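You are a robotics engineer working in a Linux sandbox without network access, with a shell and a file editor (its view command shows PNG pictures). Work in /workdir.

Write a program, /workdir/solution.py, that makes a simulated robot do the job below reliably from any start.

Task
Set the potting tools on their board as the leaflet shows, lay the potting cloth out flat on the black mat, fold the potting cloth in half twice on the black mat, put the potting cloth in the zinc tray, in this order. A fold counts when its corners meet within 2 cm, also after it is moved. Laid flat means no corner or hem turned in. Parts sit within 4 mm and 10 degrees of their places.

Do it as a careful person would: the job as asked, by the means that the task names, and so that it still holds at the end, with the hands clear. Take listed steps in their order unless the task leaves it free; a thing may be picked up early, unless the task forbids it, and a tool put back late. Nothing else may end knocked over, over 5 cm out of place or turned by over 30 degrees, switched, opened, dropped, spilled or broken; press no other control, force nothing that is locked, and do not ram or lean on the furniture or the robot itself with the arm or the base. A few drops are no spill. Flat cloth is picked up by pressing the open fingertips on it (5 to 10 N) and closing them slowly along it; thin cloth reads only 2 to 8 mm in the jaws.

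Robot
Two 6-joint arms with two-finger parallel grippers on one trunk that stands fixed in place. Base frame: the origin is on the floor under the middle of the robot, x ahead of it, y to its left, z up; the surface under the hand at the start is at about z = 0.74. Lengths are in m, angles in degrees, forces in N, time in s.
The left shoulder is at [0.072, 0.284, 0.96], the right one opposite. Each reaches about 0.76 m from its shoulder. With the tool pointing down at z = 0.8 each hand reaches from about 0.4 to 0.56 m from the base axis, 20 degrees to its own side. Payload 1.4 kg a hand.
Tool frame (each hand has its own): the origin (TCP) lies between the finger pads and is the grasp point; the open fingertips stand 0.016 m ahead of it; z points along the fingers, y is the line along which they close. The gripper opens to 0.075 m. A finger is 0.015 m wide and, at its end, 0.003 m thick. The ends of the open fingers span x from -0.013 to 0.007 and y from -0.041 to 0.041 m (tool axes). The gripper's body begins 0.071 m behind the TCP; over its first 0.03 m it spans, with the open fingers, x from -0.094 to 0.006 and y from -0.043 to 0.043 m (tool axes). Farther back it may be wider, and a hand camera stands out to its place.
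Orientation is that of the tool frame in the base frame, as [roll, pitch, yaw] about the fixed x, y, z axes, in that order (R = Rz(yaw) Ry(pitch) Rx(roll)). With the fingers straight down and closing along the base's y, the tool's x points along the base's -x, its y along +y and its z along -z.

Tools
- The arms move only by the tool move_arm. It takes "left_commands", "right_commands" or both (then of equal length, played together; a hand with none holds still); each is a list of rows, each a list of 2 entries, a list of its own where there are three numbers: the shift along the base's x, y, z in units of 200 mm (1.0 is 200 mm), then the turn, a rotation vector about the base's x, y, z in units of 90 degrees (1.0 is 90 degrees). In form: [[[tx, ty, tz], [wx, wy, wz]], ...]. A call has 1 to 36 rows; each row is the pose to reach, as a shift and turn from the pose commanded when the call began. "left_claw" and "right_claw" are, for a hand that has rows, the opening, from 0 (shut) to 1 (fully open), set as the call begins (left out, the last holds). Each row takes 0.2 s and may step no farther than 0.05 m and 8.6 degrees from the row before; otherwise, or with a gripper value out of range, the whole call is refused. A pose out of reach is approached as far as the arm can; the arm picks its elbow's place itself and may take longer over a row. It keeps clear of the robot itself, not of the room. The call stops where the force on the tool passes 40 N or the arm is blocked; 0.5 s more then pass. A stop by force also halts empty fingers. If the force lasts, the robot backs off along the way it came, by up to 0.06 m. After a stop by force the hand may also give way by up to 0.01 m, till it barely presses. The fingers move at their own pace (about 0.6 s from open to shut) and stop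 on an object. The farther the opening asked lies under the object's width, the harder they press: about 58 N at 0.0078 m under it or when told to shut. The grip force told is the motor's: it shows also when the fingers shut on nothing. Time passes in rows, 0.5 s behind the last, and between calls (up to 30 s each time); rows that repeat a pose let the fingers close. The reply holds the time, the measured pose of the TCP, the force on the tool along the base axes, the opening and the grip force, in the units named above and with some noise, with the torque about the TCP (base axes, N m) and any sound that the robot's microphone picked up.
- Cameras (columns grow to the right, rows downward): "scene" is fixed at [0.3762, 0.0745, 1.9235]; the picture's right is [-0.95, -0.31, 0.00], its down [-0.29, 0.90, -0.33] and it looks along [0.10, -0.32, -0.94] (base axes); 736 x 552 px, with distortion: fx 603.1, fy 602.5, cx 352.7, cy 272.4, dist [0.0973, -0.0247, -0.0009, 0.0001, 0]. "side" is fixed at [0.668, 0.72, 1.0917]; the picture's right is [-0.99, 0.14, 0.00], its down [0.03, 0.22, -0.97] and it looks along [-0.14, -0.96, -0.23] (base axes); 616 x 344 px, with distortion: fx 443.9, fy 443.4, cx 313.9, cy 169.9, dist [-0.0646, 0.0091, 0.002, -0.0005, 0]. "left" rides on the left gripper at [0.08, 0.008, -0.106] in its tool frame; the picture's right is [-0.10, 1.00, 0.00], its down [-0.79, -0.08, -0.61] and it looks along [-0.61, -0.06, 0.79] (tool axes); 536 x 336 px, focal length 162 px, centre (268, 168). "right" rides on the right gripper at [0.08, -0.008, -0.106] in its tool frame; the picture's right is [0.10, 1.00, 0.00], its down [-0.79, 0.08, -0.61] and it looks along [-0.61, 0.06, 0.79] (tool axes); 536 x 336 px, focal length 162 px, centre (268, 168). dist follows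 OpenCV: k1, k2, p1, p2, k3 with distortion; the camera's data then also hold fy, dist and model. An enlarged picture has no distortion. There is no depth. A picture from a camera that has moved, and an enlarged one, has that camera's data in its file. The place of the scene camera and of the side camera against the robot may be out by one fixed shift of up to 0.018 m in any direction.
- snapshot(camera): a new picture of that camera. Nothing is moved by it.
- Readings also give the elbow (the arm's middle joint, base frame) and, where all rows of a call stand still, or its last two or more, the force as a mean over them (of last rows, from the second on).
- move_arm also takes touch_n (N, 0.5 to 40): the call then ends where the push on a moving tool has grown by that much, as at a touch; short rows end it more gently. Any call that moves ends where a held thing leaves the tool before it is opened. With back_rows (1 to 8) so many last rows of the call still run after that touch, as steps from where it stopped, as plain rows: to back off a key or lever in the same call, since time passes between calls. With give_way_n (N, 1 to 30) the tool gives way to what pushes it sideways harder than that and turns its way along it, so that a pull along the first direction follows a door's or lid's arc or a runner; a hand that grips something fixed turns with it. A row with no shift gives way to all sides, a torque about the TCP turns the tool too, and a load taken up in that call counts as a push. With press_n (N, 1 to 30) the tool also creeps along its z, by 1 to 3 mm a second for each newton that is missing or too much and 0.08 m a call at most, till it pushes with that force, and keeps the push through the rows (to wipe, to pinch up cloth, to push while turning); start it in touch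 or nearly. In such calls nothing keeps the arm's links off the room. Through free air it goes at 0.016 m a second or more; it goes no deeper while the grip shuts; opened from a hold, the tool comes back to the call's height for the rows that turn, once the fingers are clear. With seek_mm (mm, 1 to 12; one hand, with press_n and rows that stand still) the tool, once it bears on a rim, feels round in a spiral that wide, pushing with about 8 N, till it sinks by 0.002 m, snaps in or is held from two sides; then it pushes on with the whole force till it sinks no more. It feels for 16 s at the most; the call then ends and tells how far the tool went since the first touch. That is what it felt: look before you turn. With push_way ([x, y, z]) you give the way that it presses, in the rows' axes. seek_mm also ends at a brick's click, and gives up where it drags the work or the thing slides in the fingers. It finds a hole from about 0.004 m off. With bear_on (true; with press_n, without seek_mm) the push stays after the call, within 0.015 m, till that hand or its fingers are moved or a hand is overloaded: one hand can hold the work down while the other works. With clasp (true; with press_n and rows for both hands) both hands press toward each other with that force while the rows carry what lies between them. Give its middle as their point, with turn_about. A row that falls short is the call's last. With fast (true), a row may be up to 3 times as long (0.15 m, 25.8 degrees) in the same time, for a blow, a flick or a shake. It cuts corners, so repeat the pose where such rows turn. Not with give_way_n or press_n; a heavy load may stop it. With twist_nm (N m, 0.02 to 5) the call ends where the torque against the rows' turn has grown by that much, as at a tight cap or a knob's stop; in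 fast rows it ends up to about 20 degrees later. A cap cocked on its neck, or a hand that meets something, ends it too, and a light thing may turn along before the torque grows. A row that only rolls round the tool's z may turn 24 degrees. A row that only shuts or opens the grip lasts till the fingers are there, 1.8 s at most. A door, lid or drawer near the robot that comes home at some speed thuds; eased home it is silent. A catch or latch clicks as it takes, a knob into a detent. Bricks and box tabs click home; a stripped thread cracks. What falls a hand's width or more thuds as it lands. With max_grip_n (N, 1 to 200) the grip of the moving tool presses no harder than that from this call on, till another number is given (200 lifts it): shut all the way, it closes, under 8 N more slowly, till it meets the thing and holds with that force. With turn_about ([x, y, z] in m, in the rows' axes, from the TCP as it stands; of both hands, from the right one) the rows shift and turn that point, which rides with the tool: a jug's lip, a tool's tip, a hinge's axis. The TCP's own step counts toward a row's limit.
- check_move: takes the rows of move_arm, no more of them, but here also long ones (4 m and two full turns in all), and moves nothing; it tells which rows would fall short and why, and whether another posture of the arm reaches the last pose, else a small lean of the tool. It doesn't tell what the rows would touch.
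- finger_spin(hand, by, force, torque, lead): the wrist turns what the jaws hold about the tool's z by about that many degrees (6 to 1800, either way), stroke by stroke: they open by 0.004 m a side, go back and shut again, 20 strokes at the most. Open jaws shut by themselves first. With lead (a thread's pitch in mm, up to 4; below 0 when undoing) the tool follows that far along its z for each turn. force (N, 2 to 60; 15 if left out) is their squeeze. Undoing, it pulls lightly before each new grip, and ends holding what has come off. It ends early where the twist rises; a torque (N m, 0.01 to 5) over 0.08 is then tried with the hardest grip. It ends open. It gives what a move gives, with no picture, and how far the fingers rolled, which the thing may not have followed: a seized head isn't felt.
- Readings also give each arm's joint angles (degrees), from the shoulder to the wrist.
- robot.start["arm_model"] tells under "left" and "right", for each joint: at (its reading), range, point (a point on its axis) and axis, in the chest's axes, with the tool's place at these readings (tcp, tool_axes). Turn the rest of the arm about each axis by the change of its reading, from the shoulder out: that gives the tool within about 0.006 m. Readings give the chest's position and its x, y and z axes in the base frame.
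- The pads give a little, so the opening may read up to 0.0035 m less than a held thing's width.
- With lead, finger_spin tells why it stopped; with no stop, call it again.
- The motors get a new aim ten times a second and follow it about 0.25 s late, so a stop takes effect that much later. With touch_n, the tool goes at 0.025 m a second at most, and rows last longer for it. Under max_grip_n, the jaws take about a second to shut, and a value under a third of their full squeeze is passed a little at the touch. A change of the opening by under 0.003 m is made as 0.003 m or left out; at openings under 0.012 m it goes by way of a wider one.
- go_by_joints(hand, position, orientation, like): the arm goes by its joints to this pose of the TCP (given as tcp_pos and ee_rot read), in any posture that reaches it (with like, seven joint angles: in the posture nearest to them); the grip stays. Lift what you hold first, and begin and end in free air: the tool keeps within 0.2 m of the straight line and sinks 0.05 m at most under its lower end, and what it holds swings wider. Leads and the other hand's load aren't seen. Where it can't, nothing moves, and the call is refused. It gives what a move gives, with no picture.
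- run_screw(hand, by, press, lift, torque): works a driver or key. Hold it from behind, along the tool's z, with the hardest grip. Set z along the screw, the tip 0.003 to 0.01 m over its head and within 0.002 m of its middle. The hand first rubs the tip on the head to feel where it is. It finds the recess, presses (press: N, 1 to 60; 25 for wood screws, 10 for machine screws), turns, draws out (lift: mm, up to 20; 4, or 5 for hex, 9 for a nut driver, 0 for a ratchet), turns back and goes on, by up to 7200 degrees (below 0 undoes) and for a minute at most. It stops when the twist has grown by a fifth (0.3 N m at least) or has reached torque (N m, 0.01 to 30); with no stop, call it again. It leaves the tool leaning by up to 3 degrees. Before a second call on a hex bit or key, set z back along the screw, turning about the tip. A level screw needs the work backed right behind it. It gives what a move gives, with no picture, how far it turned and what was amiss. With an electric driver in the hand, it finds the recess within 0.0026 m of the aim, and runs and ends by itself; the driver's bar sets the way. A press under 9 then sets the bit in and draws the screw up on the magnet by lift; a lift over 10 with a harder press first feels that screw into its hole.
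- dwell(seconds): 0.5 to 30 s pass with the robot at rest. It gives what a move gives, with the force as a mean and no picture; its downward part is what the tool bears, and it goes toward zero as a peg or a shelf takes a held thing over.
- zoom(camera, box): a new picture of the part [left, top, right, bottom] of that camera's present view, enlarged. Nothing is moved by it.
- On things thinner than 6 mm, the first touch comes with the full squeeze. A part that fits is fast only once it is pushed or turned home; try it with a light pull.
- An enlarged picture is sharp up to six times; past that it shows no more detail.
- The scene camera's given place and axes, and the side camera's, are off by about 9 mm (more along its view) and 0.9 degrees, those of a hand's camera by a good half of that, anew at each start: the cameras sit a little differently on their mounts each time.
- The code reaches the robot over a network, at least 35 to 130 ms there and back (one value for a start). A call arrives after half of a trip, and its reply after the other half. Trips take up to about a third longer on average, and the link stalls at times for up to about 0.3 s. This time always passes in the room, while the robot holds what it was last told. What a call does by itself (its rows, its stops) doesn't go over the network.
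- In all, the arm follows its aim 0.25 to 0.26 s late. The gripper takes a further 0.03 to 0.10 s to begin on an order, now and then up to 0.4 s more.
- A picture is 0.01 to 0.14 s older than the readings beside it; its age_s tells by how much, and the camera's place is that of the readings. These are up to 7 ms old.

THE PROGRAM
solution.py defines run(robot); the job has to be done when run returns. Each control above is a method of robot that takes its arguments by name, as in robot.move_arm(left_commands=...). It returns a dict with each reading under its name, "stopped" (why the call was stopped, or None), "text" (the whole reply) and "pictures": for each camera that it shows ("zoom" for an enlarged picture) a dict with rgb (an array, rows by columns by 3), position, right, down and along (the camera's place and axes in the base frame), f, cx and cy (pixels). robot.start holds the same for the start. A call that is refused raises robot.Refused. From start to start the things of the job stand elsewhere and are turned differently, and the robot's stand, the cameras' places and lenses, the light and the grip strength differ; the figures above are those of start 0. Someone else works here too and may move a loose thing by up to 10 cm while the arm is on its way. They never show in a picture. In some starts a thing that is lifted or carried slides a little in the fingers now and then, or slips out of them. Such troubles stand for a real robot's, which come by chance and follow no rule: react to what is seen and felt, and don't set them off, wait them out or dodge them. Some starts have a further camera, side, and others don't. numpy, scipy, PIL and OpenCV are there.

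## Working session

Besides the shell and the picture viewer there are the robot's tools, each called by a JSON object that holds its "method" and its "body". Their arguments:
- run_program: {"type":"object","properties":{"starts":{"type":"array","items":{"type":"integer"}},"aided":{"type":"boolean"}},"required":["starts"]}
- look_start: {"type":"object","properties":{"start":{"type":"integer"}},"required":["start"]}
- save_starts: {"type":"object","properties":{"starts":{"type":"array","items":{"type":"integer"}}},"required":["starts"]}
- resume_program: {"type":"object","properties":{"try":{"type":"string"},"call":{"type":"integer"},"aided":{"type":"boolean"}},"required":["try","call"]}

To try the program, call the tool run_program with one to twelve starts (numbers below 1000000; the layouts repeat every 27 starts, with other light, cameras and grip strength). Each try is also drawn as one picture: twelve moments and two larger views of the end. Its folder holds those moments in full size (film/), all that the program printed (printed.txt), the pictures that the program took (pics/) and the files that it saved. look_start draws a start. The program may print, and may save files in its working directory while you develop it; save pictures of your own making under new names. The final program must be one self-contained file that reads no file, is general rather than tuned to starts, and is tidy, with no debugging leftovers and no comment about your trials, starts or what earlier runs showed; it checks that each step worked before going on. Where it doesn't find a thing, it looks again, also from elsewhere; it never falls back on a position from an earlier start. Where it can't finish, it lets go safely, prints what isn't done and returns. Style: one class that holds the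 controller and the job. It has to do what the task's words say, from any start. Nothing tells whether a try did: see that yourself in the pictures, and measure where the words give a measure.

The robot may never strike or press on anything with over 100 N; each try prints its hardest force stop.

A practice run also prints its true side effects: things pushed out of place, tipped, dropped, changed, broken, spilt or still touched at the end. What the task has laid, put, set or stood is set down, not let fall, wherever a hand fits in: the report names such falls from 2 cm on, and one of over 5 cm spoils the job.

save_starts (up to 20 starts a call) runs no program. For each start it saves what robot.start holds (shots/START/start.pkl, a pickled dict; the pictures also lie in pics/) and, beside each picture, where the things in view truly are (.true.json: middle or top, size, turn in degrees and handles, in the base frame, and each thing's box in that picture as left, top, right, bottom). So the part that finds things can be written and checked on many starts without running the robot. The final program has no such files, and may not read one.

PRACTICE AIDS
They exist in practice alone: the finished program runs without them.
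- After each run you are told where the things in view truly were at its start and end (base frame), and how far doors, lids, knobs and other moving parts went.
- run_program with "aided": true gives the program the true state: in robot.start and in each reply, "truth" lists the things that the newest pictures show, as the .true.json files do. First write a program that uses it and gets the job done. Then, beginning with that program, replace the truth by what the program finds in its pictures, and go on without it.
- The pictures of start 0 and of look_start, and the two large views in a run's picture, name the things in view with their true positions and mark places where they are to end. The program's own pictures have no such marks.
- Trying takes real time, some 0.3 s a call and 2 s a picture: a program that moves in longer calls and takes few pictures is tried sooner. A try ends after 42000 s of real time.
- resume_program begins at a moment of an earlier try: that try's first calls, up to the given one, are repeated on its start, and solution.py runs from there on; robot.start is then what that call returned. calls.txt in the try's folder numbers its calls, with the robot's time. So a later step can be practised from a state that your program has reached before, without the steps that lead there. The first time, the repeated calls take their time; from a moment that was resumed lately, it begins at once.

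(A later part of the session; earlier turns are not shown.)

```bash
cd /workdir && cat exp/devhead.py exp/ilib.py exp/clib.py mock.py t57.py
```

```text
import pickle, time, glob, os
from PIL import Image
np.set_printoptions(precision=3, suppress=True, linewidth=200)
LOG = open('dev.txt', 'w')
def log(*a):
    print(*a, file=LOG); LOG.flush()
def slim(cam):
    return {k: v for k, v in vars(cam).items() if k not in ('image', 'tones', 'maps')}
def things(r):
    return {t['name']: t for t in r['truth']}
class Counted:
    def __init__(s, robot):
        s._r = robot; s.start = robot.start; s.Refused = robot.Refused; s.n = 0; s.real = {}; s.truth = {t['name']: t for t in robot.start.get('truth', [])}
    def __getattr__(s, k):
        f = getattr(s._r, k)
        def g(**a):
            s.n += 1
            t0 = time.time(); r = f(**a); key = k + ('P' if 'press_n' in a else ''); s.real[key] = s.real.get(key, 0) + time.time() - t0
            if r.get('truth'): s.truth.update({t['name']: t for t in r['truth']})
            if r.get('stopped'): log('   [stop]', s.n, r['stopped'][:70])
            if 'short' in r.get('text',''): i=r['text'].index('short');log('   [short]',s.n,r['text'][max(0,i-80):i+120].replace('\n',' '))
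            return r
        return g
def ck_key(r): return 'ck_%.1f_%.3f_%.3f' % (r['clock'], r['left_tcp_pos'][0], r['right_tcp_pos'][1])
def checkpoint(j, name=''):
    j.reading = j.robot.dwell(seconds=0.5)
    d = {k: v for k, v in vars(j).items() if k not in ('robot', 'reading', 'sightings')}
    d['_n'] = j.robot.n; d['_pos'] = (j.reading['clock'], j.reading['left_tcp_pos'], j.reading['right_tcp_pos'])
    pickle.dump(d, open('ck_%d.pkl' % j.robot.n, 'wb')); log('CHECKPOINT', name, 'call', j.robot.n, 'clock', j.reading['clock'])
def restore(robot):
    r = robot.start; best = None
    for f in sorted(glob.glob('/workdir/runs/*/ck_*.pkl'))[::-1][:400]:
        d = pickle.load(open(f, 'rb')); c, l, rr = d['_pos']
        e = abs(c - r['clock']) * .01 + norm(np.subtract(l, r['left_tcp_pos'])) + norm(np.subtract(rr, r['right_tcp_pos']))
        if best is None or e < best[0]: best = (e, d, f)
        if e < 3e-4: break
    log('restored', best[2], best[0])
    j = PottingJob.__new__(PottingJob); vars(j).update(best[1]); j.robot = Counted(robot); j.robot.n = j._n; j.reading = r
    j.aim_lost=dict.fromkeys(HANDS,True);vars(j).setdefault('rolls',{});vars(j).setdefault('handled',set())
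    if j.band['left'].ndim==1: j.band={h:np.tile(FRICTION_BAND,(2,1)) for h in HANDS}
    return j
def ortho_view(cam, T, half, res):
    xs = np.arange(-half, half, res) + res / 2
    X, Y = np.meshgrid(xs, xs[::-1]); return sample(cam.rgb, project(cam, apply(T, np.stack([X, Y, 0 * X], -1))))
def box_round(cam, P, margin=8):
    u = project(cam, P); lo = u.min(0) - margin; hi = u.max(0) + margin; h, w = cam.rgb.shape[:2]
    return [max(0, lo[0]), max(0, lo[1]), min(w, hi[0]), min(h, hi[1])]
FRAMES = []
def frame(im, label=''):
    im = np.ascontiguousarray(im); cv2.putText(im, str(label), (4, 16), 0, .55, (255, 255, 0), 1)
    Image.fromarray(im).save('f_%03d.png' % len(FRAMES)); FRAMES.append(label)
NAMES={'air blower':'air blower','squeeze bottle':'squeeze bottle','twine spool':'twine spool','powder tub':'sealed powder tub','white fork':'white mini fork','purple dibber':'purple mini dibber','blue brush':'blue mini brush','yellow rake':'yellow mini rake','red spade':'red mini spade'}
def true_item(it,t):
    x=t[NAMES[it.name]];T=flat_pose(*x['centre'],math.radians(x['yaw']))
    return shifted(T,[0,0,it.rest-x['size'][2]/2]) if it.upright else flat_pose(*x['centre'][:2],x['foot_top_z'][0]+.009,math.radians(x['yaw']))@pose(p=[.039-x['size'][0]/2,0,0])
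def dev_miss(j,it,P):
    t=getattr(j.robot,'truth',{})
    if P is None or NAMES[it.name] not in t: return ''
    T=true_item(it,t);return 'err %s %.0f tilt %s'%(np.round((P-T)[:3,3]*1e3).astype(int),math.degrees(wrap(heading(P[:,0])-heading(T[:,0]))),t[NAMES[it.name]].get('tilt'))
def dev_seat(j,it):
    t=getattr(j.robot,'truth',{})
    if 'tool board' not in t or NAMES[it.name] not in t: return ''
    b=t['tool board'];M=inverse(flat_pose(*b['centre'][:2],BOARD_Z,math.radians(b['yaw']))@it.seat)@true_item(it,t)
    return 'TRUE %s %.0f tilt %s'%(np.round(M[:3,3]*1e3,1),math.degrees(heading(M[:,0])),t[NAMES[it.name]].get('tilt'))
def dev_move(m): return '%s %s cost %.1f lean %.0f h %.3f to %s'%(m.hand,'seat' if m.final else 'relay',m.cost,math.degrees(math.asin(-m.grasp[2,0])),max(T[2,3] for T in m.way),m.target[:2,3].round(2))
PICS=[]
def dev_pic(j,kind,cam,it,P):
    if not getattr(j,'keep',0): return
    d=slim(cam);d['rgb']=cv2.imencode('.png',cam.rgb)[1];d['covered']=np.packbits(cam.covered)
    pickle.dump(dict(kind=kind,cam=d,item=it.name,P=P,truth=dict(j.robot.truth),board=j.board,poses=dict(j.poses),gains=j.gains,tools={h:j.where(h) for h in HANDS}),open('p_%03d_%s.pkl'%(len(PICS),kind),'wb'));PICS.append(kind)
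def dev_area(j,cam,it,places,best):
    if it.name in j.handled and best: k=getattr(j,'keep',0);j.keep=1;dev_pic(j,'area',cam,it,best.pose);j.keep=k
def draw_view(v,truth=None):
    im=np.ascontiguousarray(v.rgb[::-1]);H=im.shape[0]
    def px(p): q=(np.asarray(p)[:2]-v.origin)/PLAN_STEP;return int(q[0]),int(H-1-q[1])
    for c in v.corners:
        col=(0,255,0) if c.own>.5 else (255,128,0) if c.own>.1 else (0,128,255)
        for s in c.sides: cv2.line(im,px(c.tip),px(c.tip+.02*s),col,1)
    if truth is not None:
        for k,p in enumerate(truth): cv2.putText(im,str(k),px(p),0,.5,(0,255,255))
    for p in getattr(v,'marks',[]): cv2.circle(im,px(p),3,(255,0,255),-1)
    return im[60:-60,60:-60]
def true_corners(j): return np.array(j.robot.truth['potting cloth']['own_corners'])
def top(j,label=''):
    if not hasattr(j,'backdrop'): j.backdrop=None
    v=j.look_at_cloth();t=j.robot.truth['potting cloth'];C=true_corners(j)
    frame(draw_view(v,C),'%s %.2f %.2f'%(label,t['lies_open'],v.share))
    log(label,'corners',np.round(C*1e3).astype(int).tolist(),t['lies_open'],t['top_z'],'t %.0f'%j.reading['clock'],'n',j.robot.n)
    return v,C
def side(j,label='',name='side',box=None):
    frame(j.picture(name,box).rgb,label)
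    log(label,'corners',np.round(true_corners(j)*1e3).astype(int).tolist(),'tips',j.tip('left'),j.tip('right'),j.gap('left'),j.gap('right'))
def side_zoom(j,label,p,half=.08):
    c=camera_of(j.robot.snapshot(camera='side')['pictures']['side']);side(j,label,'side',box_round(c,box_corners(p,half),0))
def hem_pinch(j,h,tip,u,n,gap=.035,inset=.006,end=.009):
    for k in range(3):
        p=tip+u*(gap/2+end)+n*(inset+.003*k)
        T,c=j.pinch_pose(h,p,heading(u),gap,.1);ok=j.pinch(h,T,gap)
        log(h,'pinch cost %.1f'%c,'lean',round(np.degrees(np.arccos(-T[2,2]))),ok,j.gap(h),(j.pressed-apply(T,FINGERTIP))*1e3,(j.shut-apply(T,FINGERTIP))*1e3,(j.tip(h)-j.shut)*1e3)
        frame(j.picture(h,[188,90,348,190]).rgb,'lift')
        if ok: return True
        j.work_jaws([h],gap)
def dev_hang(j):
    j.robot.snapshot(camera='left');log('   hang',np.round(true_corners(j)*1e3).astype(int).tolist(),j.tip('left'),j.tip('right'))
def dev_end(j): pass
def tray_things(j):
    T=j.robot.truth;d={}
    for n,t in T.items():
        if 'size' in t and any(k in n for k in ('bottle','blower','tub','spool')): d[n]=[solid(pose(p=t['centre']),(0,0,t['size'][2]/2),t['size'][0]/2)]
        elif 'mini' in n: d[n]=[solid(flat_pose(*t['centre'],math.radians(t['yaw'])),np.array(t['size'])/2)]
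    return d
def keep_view(j,v,k):
    pickle.dump(dict(origin=v.origin,tones=v.tones.astype(np.float16),unk=v.unk,rgb=v.rgb,truth=j.robot.truth['potting cloth']),open('v_%s.pkl'%k,'wb'))
def times(j): log('real',{k:round(v) for k,v in j.robot.real.items()},'cpu %.0f'%time.process_time())
def near_view(j,p,label,half=.07):
    v=j.look_at_cloth('scene',np.asarray(p)[:2],half);frame(cv2.resize(v.rgb[::-1],None,fx=2,fy=2),label);return v
def nearest_hand(j,p,along,gap):
    o={h:j.pinch_pose(h,p[:2],along,gap) for h in HANDS};h=min(o,key=lambda h:o[h][1]+norm(p[:2]-SHOULDER[h][:2]));return h,o[h][0],o[h][1]
def misfit(j):
    C=true_corners(j);d={(a,b):round(norm(C[a]-C[b])*1e3) for a,b in itertools.combinations(range(4),2)};return {k:v for k,v in d.items() if v<90}
def sidepic(j,label,p,half=.2):
    if 'side' in j.gains:
        c=camera_of(j.robot.snapshot(camera='side')['pictures']['side']);frame(cv2.resize(j.picture('side',box_round(c,box_corners(p,half),0)).rgb,None,fx=.8,fy=.8),label)
def crease_fold(j,pts,along,L,ends,way,gap=.035,drag=.04,swing=0):
    axes={}
    for h,p in pts.items():
        T,c=j.pinch_pose(h,p,along,gap,.05);log(h,'cost',c);j.travel(h,shifted(T,.06*UP),gap,still=0)
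        ok=j.pinch(h,T,gap);axes[h]=T[:3,:3]
        if not ok: return
    j.carry({h:[np.r_[p,MAT_Z+L+.035]] for h,p in pts.items()},free=False)
    mid=np.r_[np.mean(list(pts.values()),0),MAT_Z+L/2];sidepic(j,'hang',mid);dev_hang(j)
    R=turn([0,0,swing])
    log('lay',j.carry({h:j.lay_route(ends[h],way,L,drag) for h in pts},{h:[R@axes[h]]*5 for h in pts},free=False));sidepic(j,'laid',mid);dev_hang(j)
    j.let_go(list(pts),gap);j.park();v,C=top(j,'fold');log(misfit(j));sidepic(j,'free',mid)
    return v,C
# kinematic stand-in for the robot: catches crashes and infeasible plans offline
exec(open('/workdir/dev.py').read())
import time
def log(*a):
    if VERB: print(*a)
VERB=True
def dev_hang(j): pass
def dev_end(j): pass
def TT(t,z=None):
    c=t.get('centre',t.get('top'));return flat_pose(c[0],c[1],c[2] if z is None else z,math.radians(t['yaw']))
def layout(i):
    t={}
    for k in (i%27+27,i%27):
        if k<40: t.update(truth(k))
    for f in glob.glob('/workdir/tmp/truth_%d.pkl'%(i%27)): t={**pickle.load(open(f,'rb')),**t}
    if 'kit tray' in t: t.setdefault('zinc tray',t['kit tray'])
    if i%27==10: t.setdefault('black mat',{'top':[.416,.19,.742],'yaw':-90})
    return t
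class Mock:
    class Refused(Exception): pass
    def __init__(s,i):
        s.start=start(i);s.cmd={h:read_pose(s.start,h) for h in HANDS};s.gap={h:.075 for h in HANDS};s.clock=0;s.tex=None;s.width=.002;s.maxspan=9;s.calls=0;s.stuck={};s.far=0
    def read(s):
        r={'stopped':None,'clock':s.clock,'text':''};P={h:s.stuck.get(h,s.cmd[h]).copy() for h in HANDS}
        d=apply(P['left'],FINGERTIP)-apply(P['right'],FINGERTIP)
        if max(s.gap.values())<.005 and norm(d)>s.maxspan and P['left'][2,3]>1:
            for h in HANDS: P[h][:3,3]-=SIDE[h]*unit(d)*(norm(d)-s.maxspan)*.25
        for h in HANDS:
            r[h+'_tcp_pos']=P[h][:3,3].tolist();r[h+'_ee_rot']=Rotation.from_matrix(P[h][:3,:3]).as_euler('xyz',degrees=True).tolist();r[h+'_finger_gap']=s.gap[h];r[h+'_ft_force']=[0,0,0];r[h+'_grip_force']=0;r[h+'_joint angles']=[0]*7
        return r
    def move_arm(s,**k):
        s.calls+=1
        for h in HANDS:
            rows=k.get(h+'_commands')
            if rows is None: continue
            assert 1<=len(rows)<=36;A=s.cmd[h];last=A;m=3 if k.get('fast') else 1
            for t,w in rows:
                T=pose(turn(np.array(w)*math.pi/2)@A[:3,:3],A[:3,3]+np.array(t)*.2);S=inverse(last)@T
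                assert norm(S[:3,3])<=.05*m and norm(turn_of(S))<=math.radians(8.6)*m,('row too long',norm(S[:3,3]),norm(turn_of(S)));last=T
                s.far+=solve_arm(h,T)[1]<-.05 and h not in s.stuck
            s.cmd[h]=last;n=len(rows)
            if 'press_n' in k and h not in s.stuck:
                s.stuck[h]=last;s.cmd[h]=shifted(last,(k['press_n']+3)*give(h,solve_arm(h,last)[0])[1])
            elif 'press_n' not in k: s.stuck.pop(h,0)
            if h+'_claw' in k: s.gap[h]=max(s.width,k[h+'_claw']*.075)
        s.clock+=.2*n+.6;return s.read()
    def go_by_joints(s,hand,position,orientation,like=None):
        s.cmd[hand]=pose(Rotation.from_euler('xyz',orientation,degrees=True).as_matrix(),position);s.stuck.pop(hand,0);s.clock+=1;return s.read()
    def dwell(s,seconds): s.clock+=seconds;return s.read()
    def cam(s,name,box=None):
        p=dict(s.start['pictures'][name]);h,w=p['rgb'].shape[:2]
        if name in HANDS:
            T=s.cmd[name]@MOUNT[name];p.update(position=T[:3,3],right=T[:3,0],down=T[:3,1],along=T[:3,2])
        if box is not None:
            assert box[2]>box[0] and box[3]>box[1] and box[0]>=0 and box[1]>=0 and box[2]<=w and box[3]<=h,box
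            k=min(736/(box[2]-box[0]),736/(box[3]-box[1]));w,h=int(k*(box[2]-box[0])),int(k*(box[3]-box[1]))
            p.update(f=p['f']*k,fy=p.get('fy',p['f'])*k,cx=(p['cx']-box[0])*k,cy=(p['cy']-box[1])*k,dist=None)
        c=camera_of(p);P=on_plane(c,np.stack(np.meshgrid(np.arange(w),np.arange(h)),-1),MAT_Z)
        p['rgb']=sample(s.tex,(P[...,:2]-s.org)/.001);return p
    def snapshot(s,camera): return {'pictures':{camera:s.cam(camera)}}
    def zoom(s,camera,box): return {'pictures':{'zoom':s.cam(camera,box)}}
def mock_job(i):
    r=Mock(i);j=PottingJob(r);t=layout(i)
    j.band={h:np.zeros((2,6)) for h in HANDS};j.learn_friction=lambda *a:0;j.calibrated=True;j.scene_pose=j.scene.T;j.gains={k:np.ones(3) for k in j.gains}
    j.park()
    j.mat=TT(t['black mat'],MAT_Z);j.board=TT(t['tool board'],BOARD_Z);j.tray=TT(t['zinc tray'],TRAY_Z)
    return j,t
def board_talls(j):
    return {n:[solid(j.board@pose(p=[x,y,h/2-.01]),(0,0,h/2),r)] for n,x,y,r,h in (('blower',.041,.136,.025,.112),('bottle',-.043,.136,.021,.126),('spool',.041,.066,.019,.05),('tub',-.043,.066,.025,.047))}
def paint(j,rgb=None,mask=None,shift=(0,0),yaw=0):
    r=j.robot;r.org=j.mat[:2,3]-.6;G=lift_to(plan_points(j.mat[:2,3],.6),MAT_Z);tex=np.zeros(G.shape,np.uint8);tex[:]=TABLE_GREEN
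    tex[(np.abs(apply(inverse(j.mat),G)[...,:2])<MAT_HALF).all(2)]=(75,73,75)
    if rgb is not None:
        px=(apply(inverse(flat_pose(*(j.mat[:2,3]+shift),0,yaw)),G)[...,:2])/.001+len(rgb)/2
        m=sample(mask,px)>.5;tex[m]=sample(rgb,px)[m]
    r.tex=tex
def saved_cloth(f):
    rgb=np.array(Image.open(f).convert('RGB'))[::-1].copy();c=NS(rgb=rgb);develop(c,colour_gain(rgb))
    unk=np.zeros((600,600),bool);unk[:,:62]=1
    unk|=cv2.dilate(cv2.morphologyEx(((c.tones[...,0]>.24)&(c.tones[...,2]<4.75)).astype(np.uint8),cv2.MORPH_OPEN,np.ones((25,25),np.uint8)),np.ones((9,9),np.uint8))>0
    return np.clip(c.image,0,255).astype(np.uint8),cloth_view(np.zeros(2),c.tones,unk).mask
# make room + plan all items in the mock
exec(open('t29.py').read().split("if __name__")[0]);VERB=False
for i in map(int,sys.argv[1:]) if len(sys.argv)>1 else range(27):
    j,t=setup(i);j.homes={'board':j.board,'tray':j.tray};t0=time.time();o='intr %.0f '%(j.intrusion(j.board,BOARD_HALF)*100)
    for _ in range(2):
        p=j.plan_board_aside()
        if p: j.board=shifted(j.board,p.by);o+='[%s %s by %s cost %.1f] '%(p.hand,getattr(p,'kind',''),np.round(p.by*100,1)[:2],p.cost)
    o+='-> %.0f '%(j.intrusion(j.board,BOARD_HALF)*100)
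    grid=box_grid(j.mat[:2,3],(.6,.6),.01,MAT_Z);F=apply(inverse(j.table_frame()),grid)
    bare=(j.floor_under(grid)<MAT_Z)&(F[:,0]>-.235)&(F[:,0]<.27)&(distance_to(j.heap[0],grid)>0)&(distance_to(solid(pose(p=PLATFORM[0]),PLATFORM[1]+[0,0,.2]),grid)>0)
    j.ground=NS(origin=grid[0,:2],room=ndimage.distance_transform_edt(bare.reshape(121,121))*.01)
    out=[]
    for it in KIT:
        s=''
        for k in range(3):
            m=j.plan_move(it,relay_cost=2+2*k)
            if m is None: s+='NONE';break
            s+='%s%.0f/%d '%(m.hand[0].upper() if m.final else m.hand[0],m.cost,round((max((T@inverse(m.grasp))[2,3] for T in m.way)-it.rest-.74)*100));j.poses[it.name]=flat_pose(*m.target[:3,3],heading(m.target[:,0]))
            if m.final: break
        j.poses[it.name]=j.board@it.seat;out.append(s.strip())
    if norm(j.strayed('board'))>STRAY: r=j.plan_board_return();o+='back %s cost %.1f'%(np.round(r.by*100,1)[:2],r.cost)
    print(i,o,'\n    ',' | '.join(out),'%.0fs'%(time.time()-t0),flush=True)
```

```bash
cd /workdir && cat src/e_cloth_vision.py && sed -n 1,60p src/d_space.py && cat t29.py | head -30
```

```text
# ---------------------------------------------------------------- seeing the cloth

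CLOTH_SIDE = 0.376
STRIPE_PERIOD, STRIPE_WIDTH, STRIPE_INSETS = 0.047, 0.003, (0.005, 0.027)
PLAN_STEP = 0.001
PINCH_GAP, FOLD_GAP, STROKE_GAP, HEM_INSET = 0.045, 0.05, 0.02, 0.014
FLAT_FLAW, STROKE_LAG = 0.007, 0.004
HALF_SIDE, FOLD_DRAG, FOLD_TILT, RIDGE = CLOTH_SIDE / 2, 0.03, 0.8, 0.024
TOW_GAP, TOW_BAR = 0.036, 0.13


def across(v):
    """The level vector a quarter turn to the left."""
    v = np.asarray(v, float)
    return np.stack([-v[..., 1], v[..., 0]], -1)


def map_value(ground, layer, points):
    i = np.clip(np.round((np.asarray(points)[..., :2] - ground.origin) / 0.01).astype(int), 0, len(layer) - 1)
    return layer[i[..., 0], i[..., 1]]


def plan_points(middle, half):
    ticks = np.arange(-half, half, PLAN_STEP)
    return np.stack(np.meshgrid(middle[0] + ticks, middle[1] + ticks), -1)


def plan_sample(view, layer, points):
    return sample(layer, (np.asarray(points)[..., :2] - view.origin) / PLAN_STEP)


def cloth_view(origin, tones, unknown, near=None):
    """The cloth in a plan of colour tones: its mask, its outline (anticlockwise, every 2 mm) and its stripes."""
    smooth = cv2.GaussianBlur(tones, (0, 0), 1.0)
    warm = (smooth[..., 0] - smooth[..., 1] > 0.17) & (smooth[..., 0] > 0.035) & (smooth[..., 0] < 0.6) & ~unknown
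    warm = cv2.morphologyEx(warm.astype(np.uint8), cv2.MORPH_OPEN, np.ones((5, 5), np.uint8))
    contours = cv2.findContours(cv2.morphologyEx(warm, cv2.MORPH_CLOSE, np.ones((3, 3), np.uint8)), cv2.RETR_EXTERNAL,
                                cv2.CHAIN_APPROX_NONE)[0]
    contours = [c for c in contours if cv2.contourArea(c) > 0.002 / PLAN_STEP ** 2]
    if not contours:
        return None
    contour = max(contours, key=lambda c: cv2.contourArea(c) if near is None
                  else cv2.pointPolygonTest(c, ((near - origin) / PLAN_STEP).tolist(), True))
    mask = cv2.fillPoly(np.zeros_like(warm), [contour], 1).astype(np.float32)
    line = ndimage.gaussian_filter1d(contour[:, 0].astype(float), 1.5, axis=0, mode="wrap")
    line = line if cv2.contourArea(contour, True) > 0 else line[::-1]
    run = np.r_[0, np.cumsum(np.linalg.norm(np.diff(line, axis=0, append=line[:1]), axis=1))]
    outline = np.stack([np.interp(np.arange(0, run[-1], 2.0), run[:-1], c, period=run[-1]) for c in line.T], 1)
    view = NS(origin=np.asarray(origin), mask=mask, red=smooth[..., 0].copy(), bright=smooth[..., 2].copy(),
              outline=origin + outline * PLAN_STEP, share=float(mask.sum()) * (PLAN_STEP / CLOTH_SIDE) ** 2,
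              middle=origin + np.argwhere(mask).mean(0)[::-1] * PLAN_STEP,
              depth=cv2.distanceTransform(mask.astype(np.uint8), cv2.DIST_L2, 5) * PLAN_STEP,
              unknown=cv2.dilate(unknown.astype(np.float32), np.ones((9, 9), np.uint8)))
    view.corners = outline_corners(view)
    return view


def stripe_match(view, tip, sides, size=0.046):
    """How well the stripes by a corner run as they do at one of the cloth's own corners, and that corner's insets."""
    ticks = np.arange(0.003, size, 0.0015)
    grid = tip + ticks[:, None, None] * sides[0] + ticks[None, :, None] * sides[1]
    inside = plan_sample(view, view.depth, grid) > 0.002
    if inside.mean() < 0.5:
        return 0.0, (0, 0)
    red = plan_sample(view, view.red, grid)[inside]
    red = unit(np.minimum(red, np.percentile(red, 92)) - np.minimum(red, np.percentile(red, 92)).mean())
    phases = np.add.outer(STRIPE_INSETS, np.linspace(-0.004, 0.004, 5)).ravel()
    off = (ticks - phases[:, None] + STRIPE_PERIOD / 2) % STRIPE_PERIOD - STRIPE_PERIOD / 2
    stripes = np.exp(-0.5 * (off / STRIPE_WIDTH) ** 2)
    models = np.maximum(stripes[:, None, :, None], stripes[None, :, None, :])[:, :, inside]
    models = models - models.mean(2, keepdims=True)
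    scores = models @ red / (np.linalg.norm(models, axis=2) + 1e-9)
    i, j = np.unravel_index(scores.argmax(), scores.shape)
    return float(scores[i, j]), (int(i >= 5), int(j >= 5))


def outline_corners(view):
    """The points of the outline that stick out, each rated as a corner of the cloth's own (0 to 1)."""
    P = view.outline
    ahead, behind = (np.roll(P, -s * 15, 0) - np.roll(P, -s * 2, 0) for s in (1, -1))
    opening = np.arctan2((across(ahead) * behind).sum(1), (ahead * behind).sum(1)) % (2 * math.pi)
    chord = np.linalg.norm(np.roll(P, -10, 0) - np.roll(P, 10, 0), axis=1) + (opening > 2.5)
    corners = []
    for i in np.flatnonzero((chord == ndimage.minimum_filter1d(chord, 17, mode="wrap")) & (opening < 2.4)):
        lines, bend = [], 0.0
        for s in (1, -1):
            arc = P[(i + s * np.arange(3, 20)) % len(P)]
            _, spread, axes = np.linalg.svd(arc - arc.mean(0))
            lines.append((arc.mean(0), axes[0] * np.sign(axes[0] @ (arc[-1] - arc[0]))))
            bend = max(bend, spread[1] / math.sqrt(len(arc)))
        (a, u), (b, v) = lines
        angle = math.atan2(across(u) @ v, u @ v) % (2 * math.pi)
        tip = a + u * (across(v) @ (b - a)) / (across(v) @ u) if 0.5 < angle < 2.5 else P[i]
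        blunt = float(np.linalg.norm(P - tip, axis=1).min())
        tip = tip if blunt < 0.008 else P[i]
        stripes, insets = stripe_match(view, tip, (u, v)) if 0.9 < angle < 2.2 else (0.0, (0, 0))
        own = (np.clip((stripes - 0.3) / 0.35, 0, 1) * np.clip(1.5 - abs(angle - math.pi / 2) / 0.4, 0, 1)
               * np.clip(1.6 - blunt / 0.006, 0, 1) * np.clip(1.6 - bend / 0.002, 0.2, 1))
        if not plan_sample(view, view.unknown, P[None, i:i + 1])[0, 0]:
            corners.append(NS(tip=tip, sides=(u, v), angle=angle, insets=insets, own=float(own), index=i, stripes=stripes, blunt=blunt, bend=bend))
    return corners


def grip_by_corner(view, corner, along, gap, play=0.5):
    """The place next to a corner where both fingertips, closing about along a heading, stand on the cloth."""
    places = corner.tip + box_grid((0, 0), (0.07, 0.07), 0.002)[:, :2]
    best = None
    for off in np.linspace(-play, play, 5):
        u = direction(along + off)
        prints = np.array([a * (gap / 2 + 0.0015) * u + b * across(u) for a in (-1, 1) for b in (-0.006, 0.006)])
        margin = plan_sample(view, view.depth, places[:, None] + prints).min(1)
        cost = np.linalg.norm(places - corner.tip, axis=1) + 20 * np.maximum(0.005 - margin, 0) + 0.025 * abs(off)
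        if best is None or cost.min() < best.cost:
            best = NS(point=places[cost.argmin()], along=along + off, cost=float(cost.min()))
    return best


def hem_between(view, a, b):
    """Whether the outline runs nearly straight from one corner to the other."""
    count, u = len(view.outline), unit(b.tip - a.tip)
    for start, end in ((a.index, b.index), (b.index, a.index)):
        arc = view.outline[(start + np.arange((end - start) % count + 1)) % count]
        if np.abs((arc - a.tip) @ across(u)).max() < 0.03:
            return True
    return False


def hem_corners(view):
    """Where the lines along the four sides of a roughly oblong outline meet, anticlockwise."""
    P = view.outline
    corners = cv2.boxPoints(cv2.minAreaRect((P * 1000).astype(np.float32))) / 1000.0
    corners = corners[np.argsort([heading(c - view.middle) for c in corners])]
    for scale in (0.02, 0.012, 0.007, 0.004, 0.003):
        lines = []
        for a, b in zip(corners, np.roll(corners, -1, 0)):
            u = unit(b - a)
            along, inward = (P - a) @ u, (P - a) @ across(u)
            weight = (np.abs(along - norm(b - a) / 2) < norm(b - a) / 2 - 0.008) / (1 + (inward / scale) ** 2) + 1e-9
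            slope, offset = np.polyfit(along, inward, 1, w=weight)
            lines.append((a + offset * across(u), u + slope * across(u)))
        corners = np.array([a + u * (across(v) @ (b - a)) / (across(v) @ u) for (a, u), (b, v) in zip(lines[-1:] + lines, lines)])
    return corners


def squareness(view):
    """The corners of an outspread cloth, how much is missing at each, and how much each side and diagonal is short."""
    corners = hem_corners(view)
    for corner in view.corners:
        k = np.linalg.norm(corners - corner.tip, axis=1).argmin()
        if corner.own > 0.5 and norm(corners[k] - corner.tip) < 0.02:
            corners[k] = corner.tip
    sides = np.roll(corners, -1, 0) - corners
    tree = cKDTree(view.outline)
    marks = corners[:, None] + np.linspace(0.1, 0.9, 25)[:, None] * sides[:, None]
    notches = (tree.query(marks)[0] * (plan_sample(view, view.mask, marks) < 0.5)).max(1)
    found = NS(corners=corners, middle=corners.mean(0), missing=tree.query(corners)[0], notches=notches,
               short=CLOTH_SIDE - np.linalg.norm(sides, axis=1),
               slack=CLOTH_SIDE * math.sqrt(2) - np.linalg.norm(np.roll(corners, 2, 0) - corners, axis=1))
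    found.flaw = max(found.missing.max(), notches.max(), np.abs(found.short).max(), 0.7 * found.slack.max(), 0.25 * (0.995 - view.share))
    return found


def inset_point(view, point, inward, inset):
    """The place this far inside the cloth's edge, on the line through a point near that edge."""
    line = point + np.outer(np.arange(-0.03, 0.03, 0.0005), inward)
    return line[(plan_sample(view, view.mask, line[None])[0] > 0.5).argmax()] + inset * inward


def oblong(view, closed):
    """The folded cloth's corners, anticlockwise from the edge that about faces a direction; its sides; and how far it is from a rectangle."""
    corners = hem_corners(view)
    corners = np.roll(corners, -int(np.argmax([across(unit(a - b)) @ closed for a, b in zip(corners, np.roll(corners, -1, 0))])), 0)
    sides = np.roll(corners, -1, 0) - corners
    marks = corners[:, None] + np.linspace(0.08, 0.92, 25)[:, None] * sides[:, None]
    skew = abs(norm(corners[0] - corners[2]) - norm(corners[1] - corners[3]))
    return NS(corners=corners, middle=corners.mean(0), sides=np.linalg.norm(sides, axis=1), facing=across(unit(sides[2] - sides[0])),
              ragged=cKDTree(view.outline).query(marks)[0].max(1), skew=skew)


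def towed(corners, point, by):
    """Where a flat thing with these corners goes when it is drawn at a point, and how far it turns."""
    swing, spread = 0.0, 0.28 * ((corners - corners.mean(0)) ** 2).sum(1).mean()
    for _ in range(5):
        arm = point - corners.mean(0)
        step = across(arm) @ by / 5 / (spread + arm @ arm)
        corners, point, swing = point + by / 5 + (corners - point) @ turn(step * UP)[:2, :2].T, point + by / 5, swing + step
    return corners, swing


# ---------------------------------------------------------------- free space

STRAY, SHOVE_RUN, RIM_GAP = 0.041, 0.012, 0.034


def solid(T, half, radius=0.0):
    """A box with this pose and half size, grown sideways by a radius; with no width it is a cylinder."""
    return NS(T=T, half=np.asarray(half, float), radius=radius)


def distance_to(s, points):
    d = np.abs((points - s.T[:3, 3]) @ s.T[:3, :3]) - s.half
    x, y, z = d[..., 0], d[..., 1], d[..., 2]
    side = np.hypot(np.maximum(x, 0), np.maximum(y, 0)) + np.minimum(np.maximum(x, y), 0) - s.radius
    return np.hypot(np.maximum(side, 0), np.maximum(z, 0)) + np.minimum(np.maximum(side, z), 0)


def hand_balls(gap):
    """Balls (x, y, z, radius) that fill out a gripper with this opening, its wrist and its camera, in the tool frame."""
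    balls = []
    for s, (z, back, thick) in itertools.product((1, -1), FINGER):
        r = thick / 2
        xs = np.linspace(back + r, 0.007 - r, math.ceil((0.007 - back) / max(0.012, thick)) + 1)
        balls += [(x, s * (gap / 2 + r), z - r * (z > 0.01), r) for x in xs]
    balls += [(x, y, -0.073, 0.014) for x in np.linspace(-0.083, -0.005, 4) for y in np.linspace(-0.033, 0.033, 4)]
    balls += [(-0.044, 0, z, 0.033) for z in (-0.1, -0.13)] + [(-0.088, 0, -0.1, 0.02), (*WRIST_IN_TOOL, 0.052)]
    return np.array(balls + [(x, 0, -0.12, 0.013) for x in (0.0, 0.025, 0.05, 0.07)] + [(0.093, 0, -0.117, 0.024)])


def arm_balls(hand, q):
    """Centres (... x n x 3) and radii of balls along the upper arm, the forearm and the wrist link."""
    joints = arm_joints(hand, q)
    centres = [joints[..., i, :] * (1 - s) + joints[..., i + 1, :] * s
               for i, s in ((0, 0.4), (0, 0.7), (1, 0), (1, 0.2), (1, 0.4), (1, 0.6), (1, 0.8), (2, 0), (2, 0.5))]
    return np.stack(centres, -2), np.array([0.04, 0.04, 0.055, 0.055, 0.05, 0.045, 0.045, 0.045, 0.045])


def placed(T, points):
    """The points under each of the poses (m x n x 3)."""
    return points @ np.swapaxes(T[..., :3, :3], -1, -2) + T[..., None, :3, 3]


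def least_distance(solids, centres, radii):
    """For each of m sets of balls, the least distance to any of the solids, up to 5 cm."""
    least = np.full(len(centres), 0.05)
    middle = centres.mean(1)
    size = np.linalg.norm(centres - middle[:, None], axis=2).max(1) + radii.max()
    for s in solids:
        near = distance_to(s, middle) - size < least
        if near.any():
            least[near] = np.minimum(least[near], (distance_to(s, centres[near]) - radii).min(1))
    return least


# Tool axes for an arm that points along x: every roll, with leans outward and to either side.
STANCES = np.array([turn([side, 0, 0]) @ hand_axes(yaw, lean, 0.0) for yaw in np.radians(np.arange(-112, 113, 14))
                    for lean in np.radians(np.arange(-24, 101, 8)) for side in np.radians([-22, 0, 22])])
NEAR_TURNS = np.array([turn([side, 0, 0]) @ turn([0, lean, 0]) for lean in np.radians(np.arange(-48, 49, 6))
exec(open('mock.py').read());exec(open('exp/ilib.py').read())
def setup(i):
    j,t=mock_job(i)
    j.poses={it.name:true_item(it,t) for it in KIT}
    C=np.array(t['potting cloth']['corners'])[:,:2];C=np.vstack([C,np.array(t['potting cloth']['own_corners'])[:,:2]])
    middle,size,angle=cv2.minAreaRect(C.astype(np.float32))
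    j.heap=[solid(flat_pose(*middle,MAT_Z,math.radians(angle)),(*np.maximum(np.array(size)/2-inset,0),h),.04) for inset,h in((.04,.04),(.07,.075))]
    grid=box_grid(j.mat[:2,3],(.6,.6),.01,MAT_Z);F=apply(inverse(j.table_frame()),grid)
    bare=(j.floor_under(grid)<MAT_Z)&(F[:,0]>-.235)&(F[:,0]<.27)&(distance_to(j.heap[0],grid)>0)&(distance_to(solid(pose(p=PLATFORM[0]),PLATFORM[1]+[0,0,.2]),grid)>0)
    j.ground=NS(origin=grid[0,:2],room=ndimage.distance_transform_edt(bare.reshape(121,121))*.01)
    return j,t
if __name__=='__main__':
  for i in map(int,sys.argv[1:]) if len(sys.argv)>1 else range(27):
    try: j,t=setup(i)
    except KeyError as e: print(i,'missing',e);continue
    out=[];t0=time.time()
    for it in KIT:
        o=''
        for k in range(3):
            m=j.plan_move(it,relay_cost=2+2*k)
            if m is None: o+='NONE';break
            o+='%s%.0f/%d '%(m.hand[0].upper() if m.final else m.hand[0],m.cost,round((max((T@inverse(m.grasp))[2,3] for T in m.way)-it.rest-.74)*100));j.poses[it.name]=flat_pose(*m.target[:3,3],heading(m.target[:,0]))
            if m.final: break
        j.poses[it.name]=j.board@it.seat;out.append(o.strip())
    print(i,' | '.join(out),'%.0fs'%(time.time()-t0),flush=True)
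def plan_view(j,ways=(),label=''):
    im=np.full((400,620,3),255,np.uint8);px=lambda p:np.round(np.stack([310-np.asarray(p)[...,1]*330,370-np.asarray(p)[...,0]*380],-1)).astype(np.int32)
    def box(s,col):
        h=s.half[:2]+s.radius;cv2.polylines(im,[px(apply(s.T,[[a*h[0],b*h[1],0] for a,b in((1,1),(1,-1),(-1,-1),(-1,1))]))],True,col,1)
    box(solid(j.mat,(*MAT_HALF,0)),(0,0,0))
```

```bash
cd /workdir && timeout 500 python t57.py 0 3 2>&1 | tail; cat > t61.py <<'E'
exec(open('t29.py').read().split("if __name__")[0]);VERB=False
for i in range(27):
    j,t=setup(i);F=j.table_frame()
    seats=np.array([(j.board@it.seat)[:3,3] for it in KIT]);r=np.linalg.norm((seats-SHOULDER['left'])[:,:2],axis=1)
    B=inverse(F)@j.board
    print(i,'F',F[:2,3].round(2),round(np.degrees(heading(F[:,0]))),'board in F',B[:2,3].round(3),round(np.degrees(heading(B[:,0]))),'intr %.0f'%(j.intrusion(j.board,BOARD_HALF)*100),'reach',(r*100).round().astype(int))
E
python t61.py; grep -n "SLOT\|BOARD_HALF\|BOARD_Z\|TAG" src/b_vision.py | head -30
```

```text
0 intr -1 -> -1  
     NONE | NONE | NONE | NONE | NONE | r11/4 R9/7 | r10/4 R5/4 | r6/4 R4/7 | r5/4 R2/4 3s
3 intr 5 [left  by [0.5 4. ] cost 0.3] -> 1  
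     L1/4 | L1/4 | r3/4 L1/7 | r3/4 L1/7 | r7/6 L4/9 | r5/7 L2/9 | L5/7 | r6/4 L2/6 | r5/4 L2/6 14s
0 F [ 0.38 -0.31] -45 board in F [0.038 0.43 ] 13 intr -1 reach [79 71 78 70 69 69 69 69 69]
1 F [0.44 0.1 ] 0 board in F [0.006 0.327] -147 intr 9 reach [42 49 39 46 44 44 43 43 43]
2 F [0.39 0.15] 0 board in F [-0.049  0.395] -30 intr 3 reach [51 49 45 42 37 33 29 25 22]
3 F [0.39 0.15] 0 board in F [-0.061  0.367] 158 intr 5 reach [21 26 26 31 35 39 42 46 49]
4 F [0.54 0.1 ] 0 board in F [-0.073  0.347] 4 intr 6 reach [52 45 49 41 39 38 38 37 37]
5 F [0.39 0.05] 0 board in F [-0.034  0.372] -26 intr 5 reach [45 41 39 35 30 27 24 21 19]
6 F [0.38 0.31] 45 board in F [0.028 0.279] -85 intr 5 reach [40 41 33 34 28 25 21 17 14]
7 F [0.49 0.15] 0 board in F [0.027 0.29 ] 73 intr 7 reach [40 34 45 40 44 48 51 55 59]
8 F [0.38 0.24] 45 board in F [0.037 0.303] -147 intr 12 reach [28 33 22 29 26 25 24 24 25]
9 F [0.49 0.15] 0 board in F [0.035 0.28 ] 169 intr 13 reach [39 48 41 49 51 53 55 57 59]
10 F [0.42 0.19] 0 board in F [0.036 0.31 ] 11 intr 10 reach [53 46 50 42 41 39 39 38 38]
11 F [0.44 0.1 ] 0 board in F [-0.005  0.402] -140 intr 2 reach [43 51 40 48 46 46 45 45 46]
12 F [0.44 0.1 ] 0 board in F [-0.042  0.316] 128 intr 9 reach [21 25 28 31 36 39 43 47 51]
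13 F [0.44 0.  ] 0 board in F [-0.017  0.427] -46 intr -2 reach [52 50 46 43 38 34 30 27 23]
14 F [ 0.49 -0.05] 0 board in F [-0.018  0.288] -7 intr 12 reach [47 39 46 37 37 37 38 39 41]
15 F [0.49 0.15] 0 board in F [-0.006  0.324] -18 intr 10 reach [58 53 53 47 43 41 38 36 34]
16 F [ 0.39 -0.05] 0 board in F [-0.007  0.318] 43 intr 10 reach [27 20 31 24 29 32 35 39 43]
17 F [ 0.49 -0.05] 0 board in F [-0.025  0.348] -112 intr 3 reach [52 54 45 48 43 39 36 32 29]
18 F [0.39 0.15] 0 board in F [0.008 0.344] 87 intr -2 reach [31 25 36 31 36 39 43 47 50]
19 F [0.49 0.05] 0 board in F [0.02  0.284] -40 intr 13 reach [58 53 52 47 43 40 37 35 32]
20 F [ 0.39 -0.05] 0 board in F [0.037 0.402] 14 intr 1 reach [42 34 41 32 33 33 34 36 37]
21 F [0.44 0.2 ] 0 board in F [0.047 0.39 ] -177 intr 1 reach [42 50 44 52 54 56 58 61 63]
22 F [0.49 0.05] 0 board in F [0.021 0.285] -18 intr 13 reach [55 48 51 44 42 40 39 38 37]
23 F [0.44 0.1 ] 0 board in F [0.07 0.34] 14 intr 8 reach [53 45 52 43 43 43 43 43 44]
24 F [0.39 0.15] 0 board in F [-0.028  0.395] -22 intr 3 reach [53 50 46 43 38 34 31 27 24]
25 F [0.39 0.25] 0 board in F [0.017 0.43 ] -60 intr -4 reach [63 65 57 59 54 50 46 43 39]
26 F [0.49 0.  ] 0 board in F [0.038 0.33 ] 157 intr 9 reach [38 46 40 48 50 51 53 56 58]
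209:TABLE_Z, MAT_Z, TRAY_Z, BOARD_Z = 0.74, 0.742, 0.7445, 0.7608
212:BOARD_HALF, BOARD_THICK = np.array([0.092, 0.175]), 0.02
213:TAGS = {"white": 0.01, "purple": -0.03, "blue": -0.07, "yellow": -0.11, "red": -0.15}
214:TAG_X, SLOT_X, TAG_HALF = 0.0415, -0.040, np.array([0.032, 0.008])
217:TAG_EDGES = [edge(*box_outline((TAG_X, y), TAG_HALF, 0.003), colour, "wood") for colour, y in TAGS.items()]
221:BOARD_PATTERN = [(box_grid((TAG_X, y), (0.024, 0), 0.016), colour, 0.16) for colour, y in TAGS.items()] + [
222:    (box_outline((0, 0), BOARD_HALF - 0.008, 0.03)[0], "wood", 0.6),
223:    (box_outline((0, 0), BOARD_HALF + 0.014, 0.03)[0], "table+mat", 0.5)]
232:    points, normals = box_outline((0, 0), BOARD_HALF, 0.004)
234:    return TAG_EDGES + [edge(points[far], normals[far], "wood", "table+mat")]
244:    marks = [(colour, x) for colour in ("blue", "purple", "red", "white") for x in (TAG_X, SLOT_X)[:1 + (colour in filled)]]
245:    poses = np.concatenate([level_poses(places_of_colour(cam, colour, BOARD_Z, 0.01, "wood" * (colour == "white")), np.radians(np.arange(0, 360, 6)))
246:                            @ pose(p=[-x, -TAGS[colour], 0]) for colour, x in marks])
247:    pattern = BOARD_PATTERN + [(box_grid((SLOT_X, TAGS[colour]), (0.024, 0), 0.016, 0.008), colour, 0.16) for colour in filled]
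```

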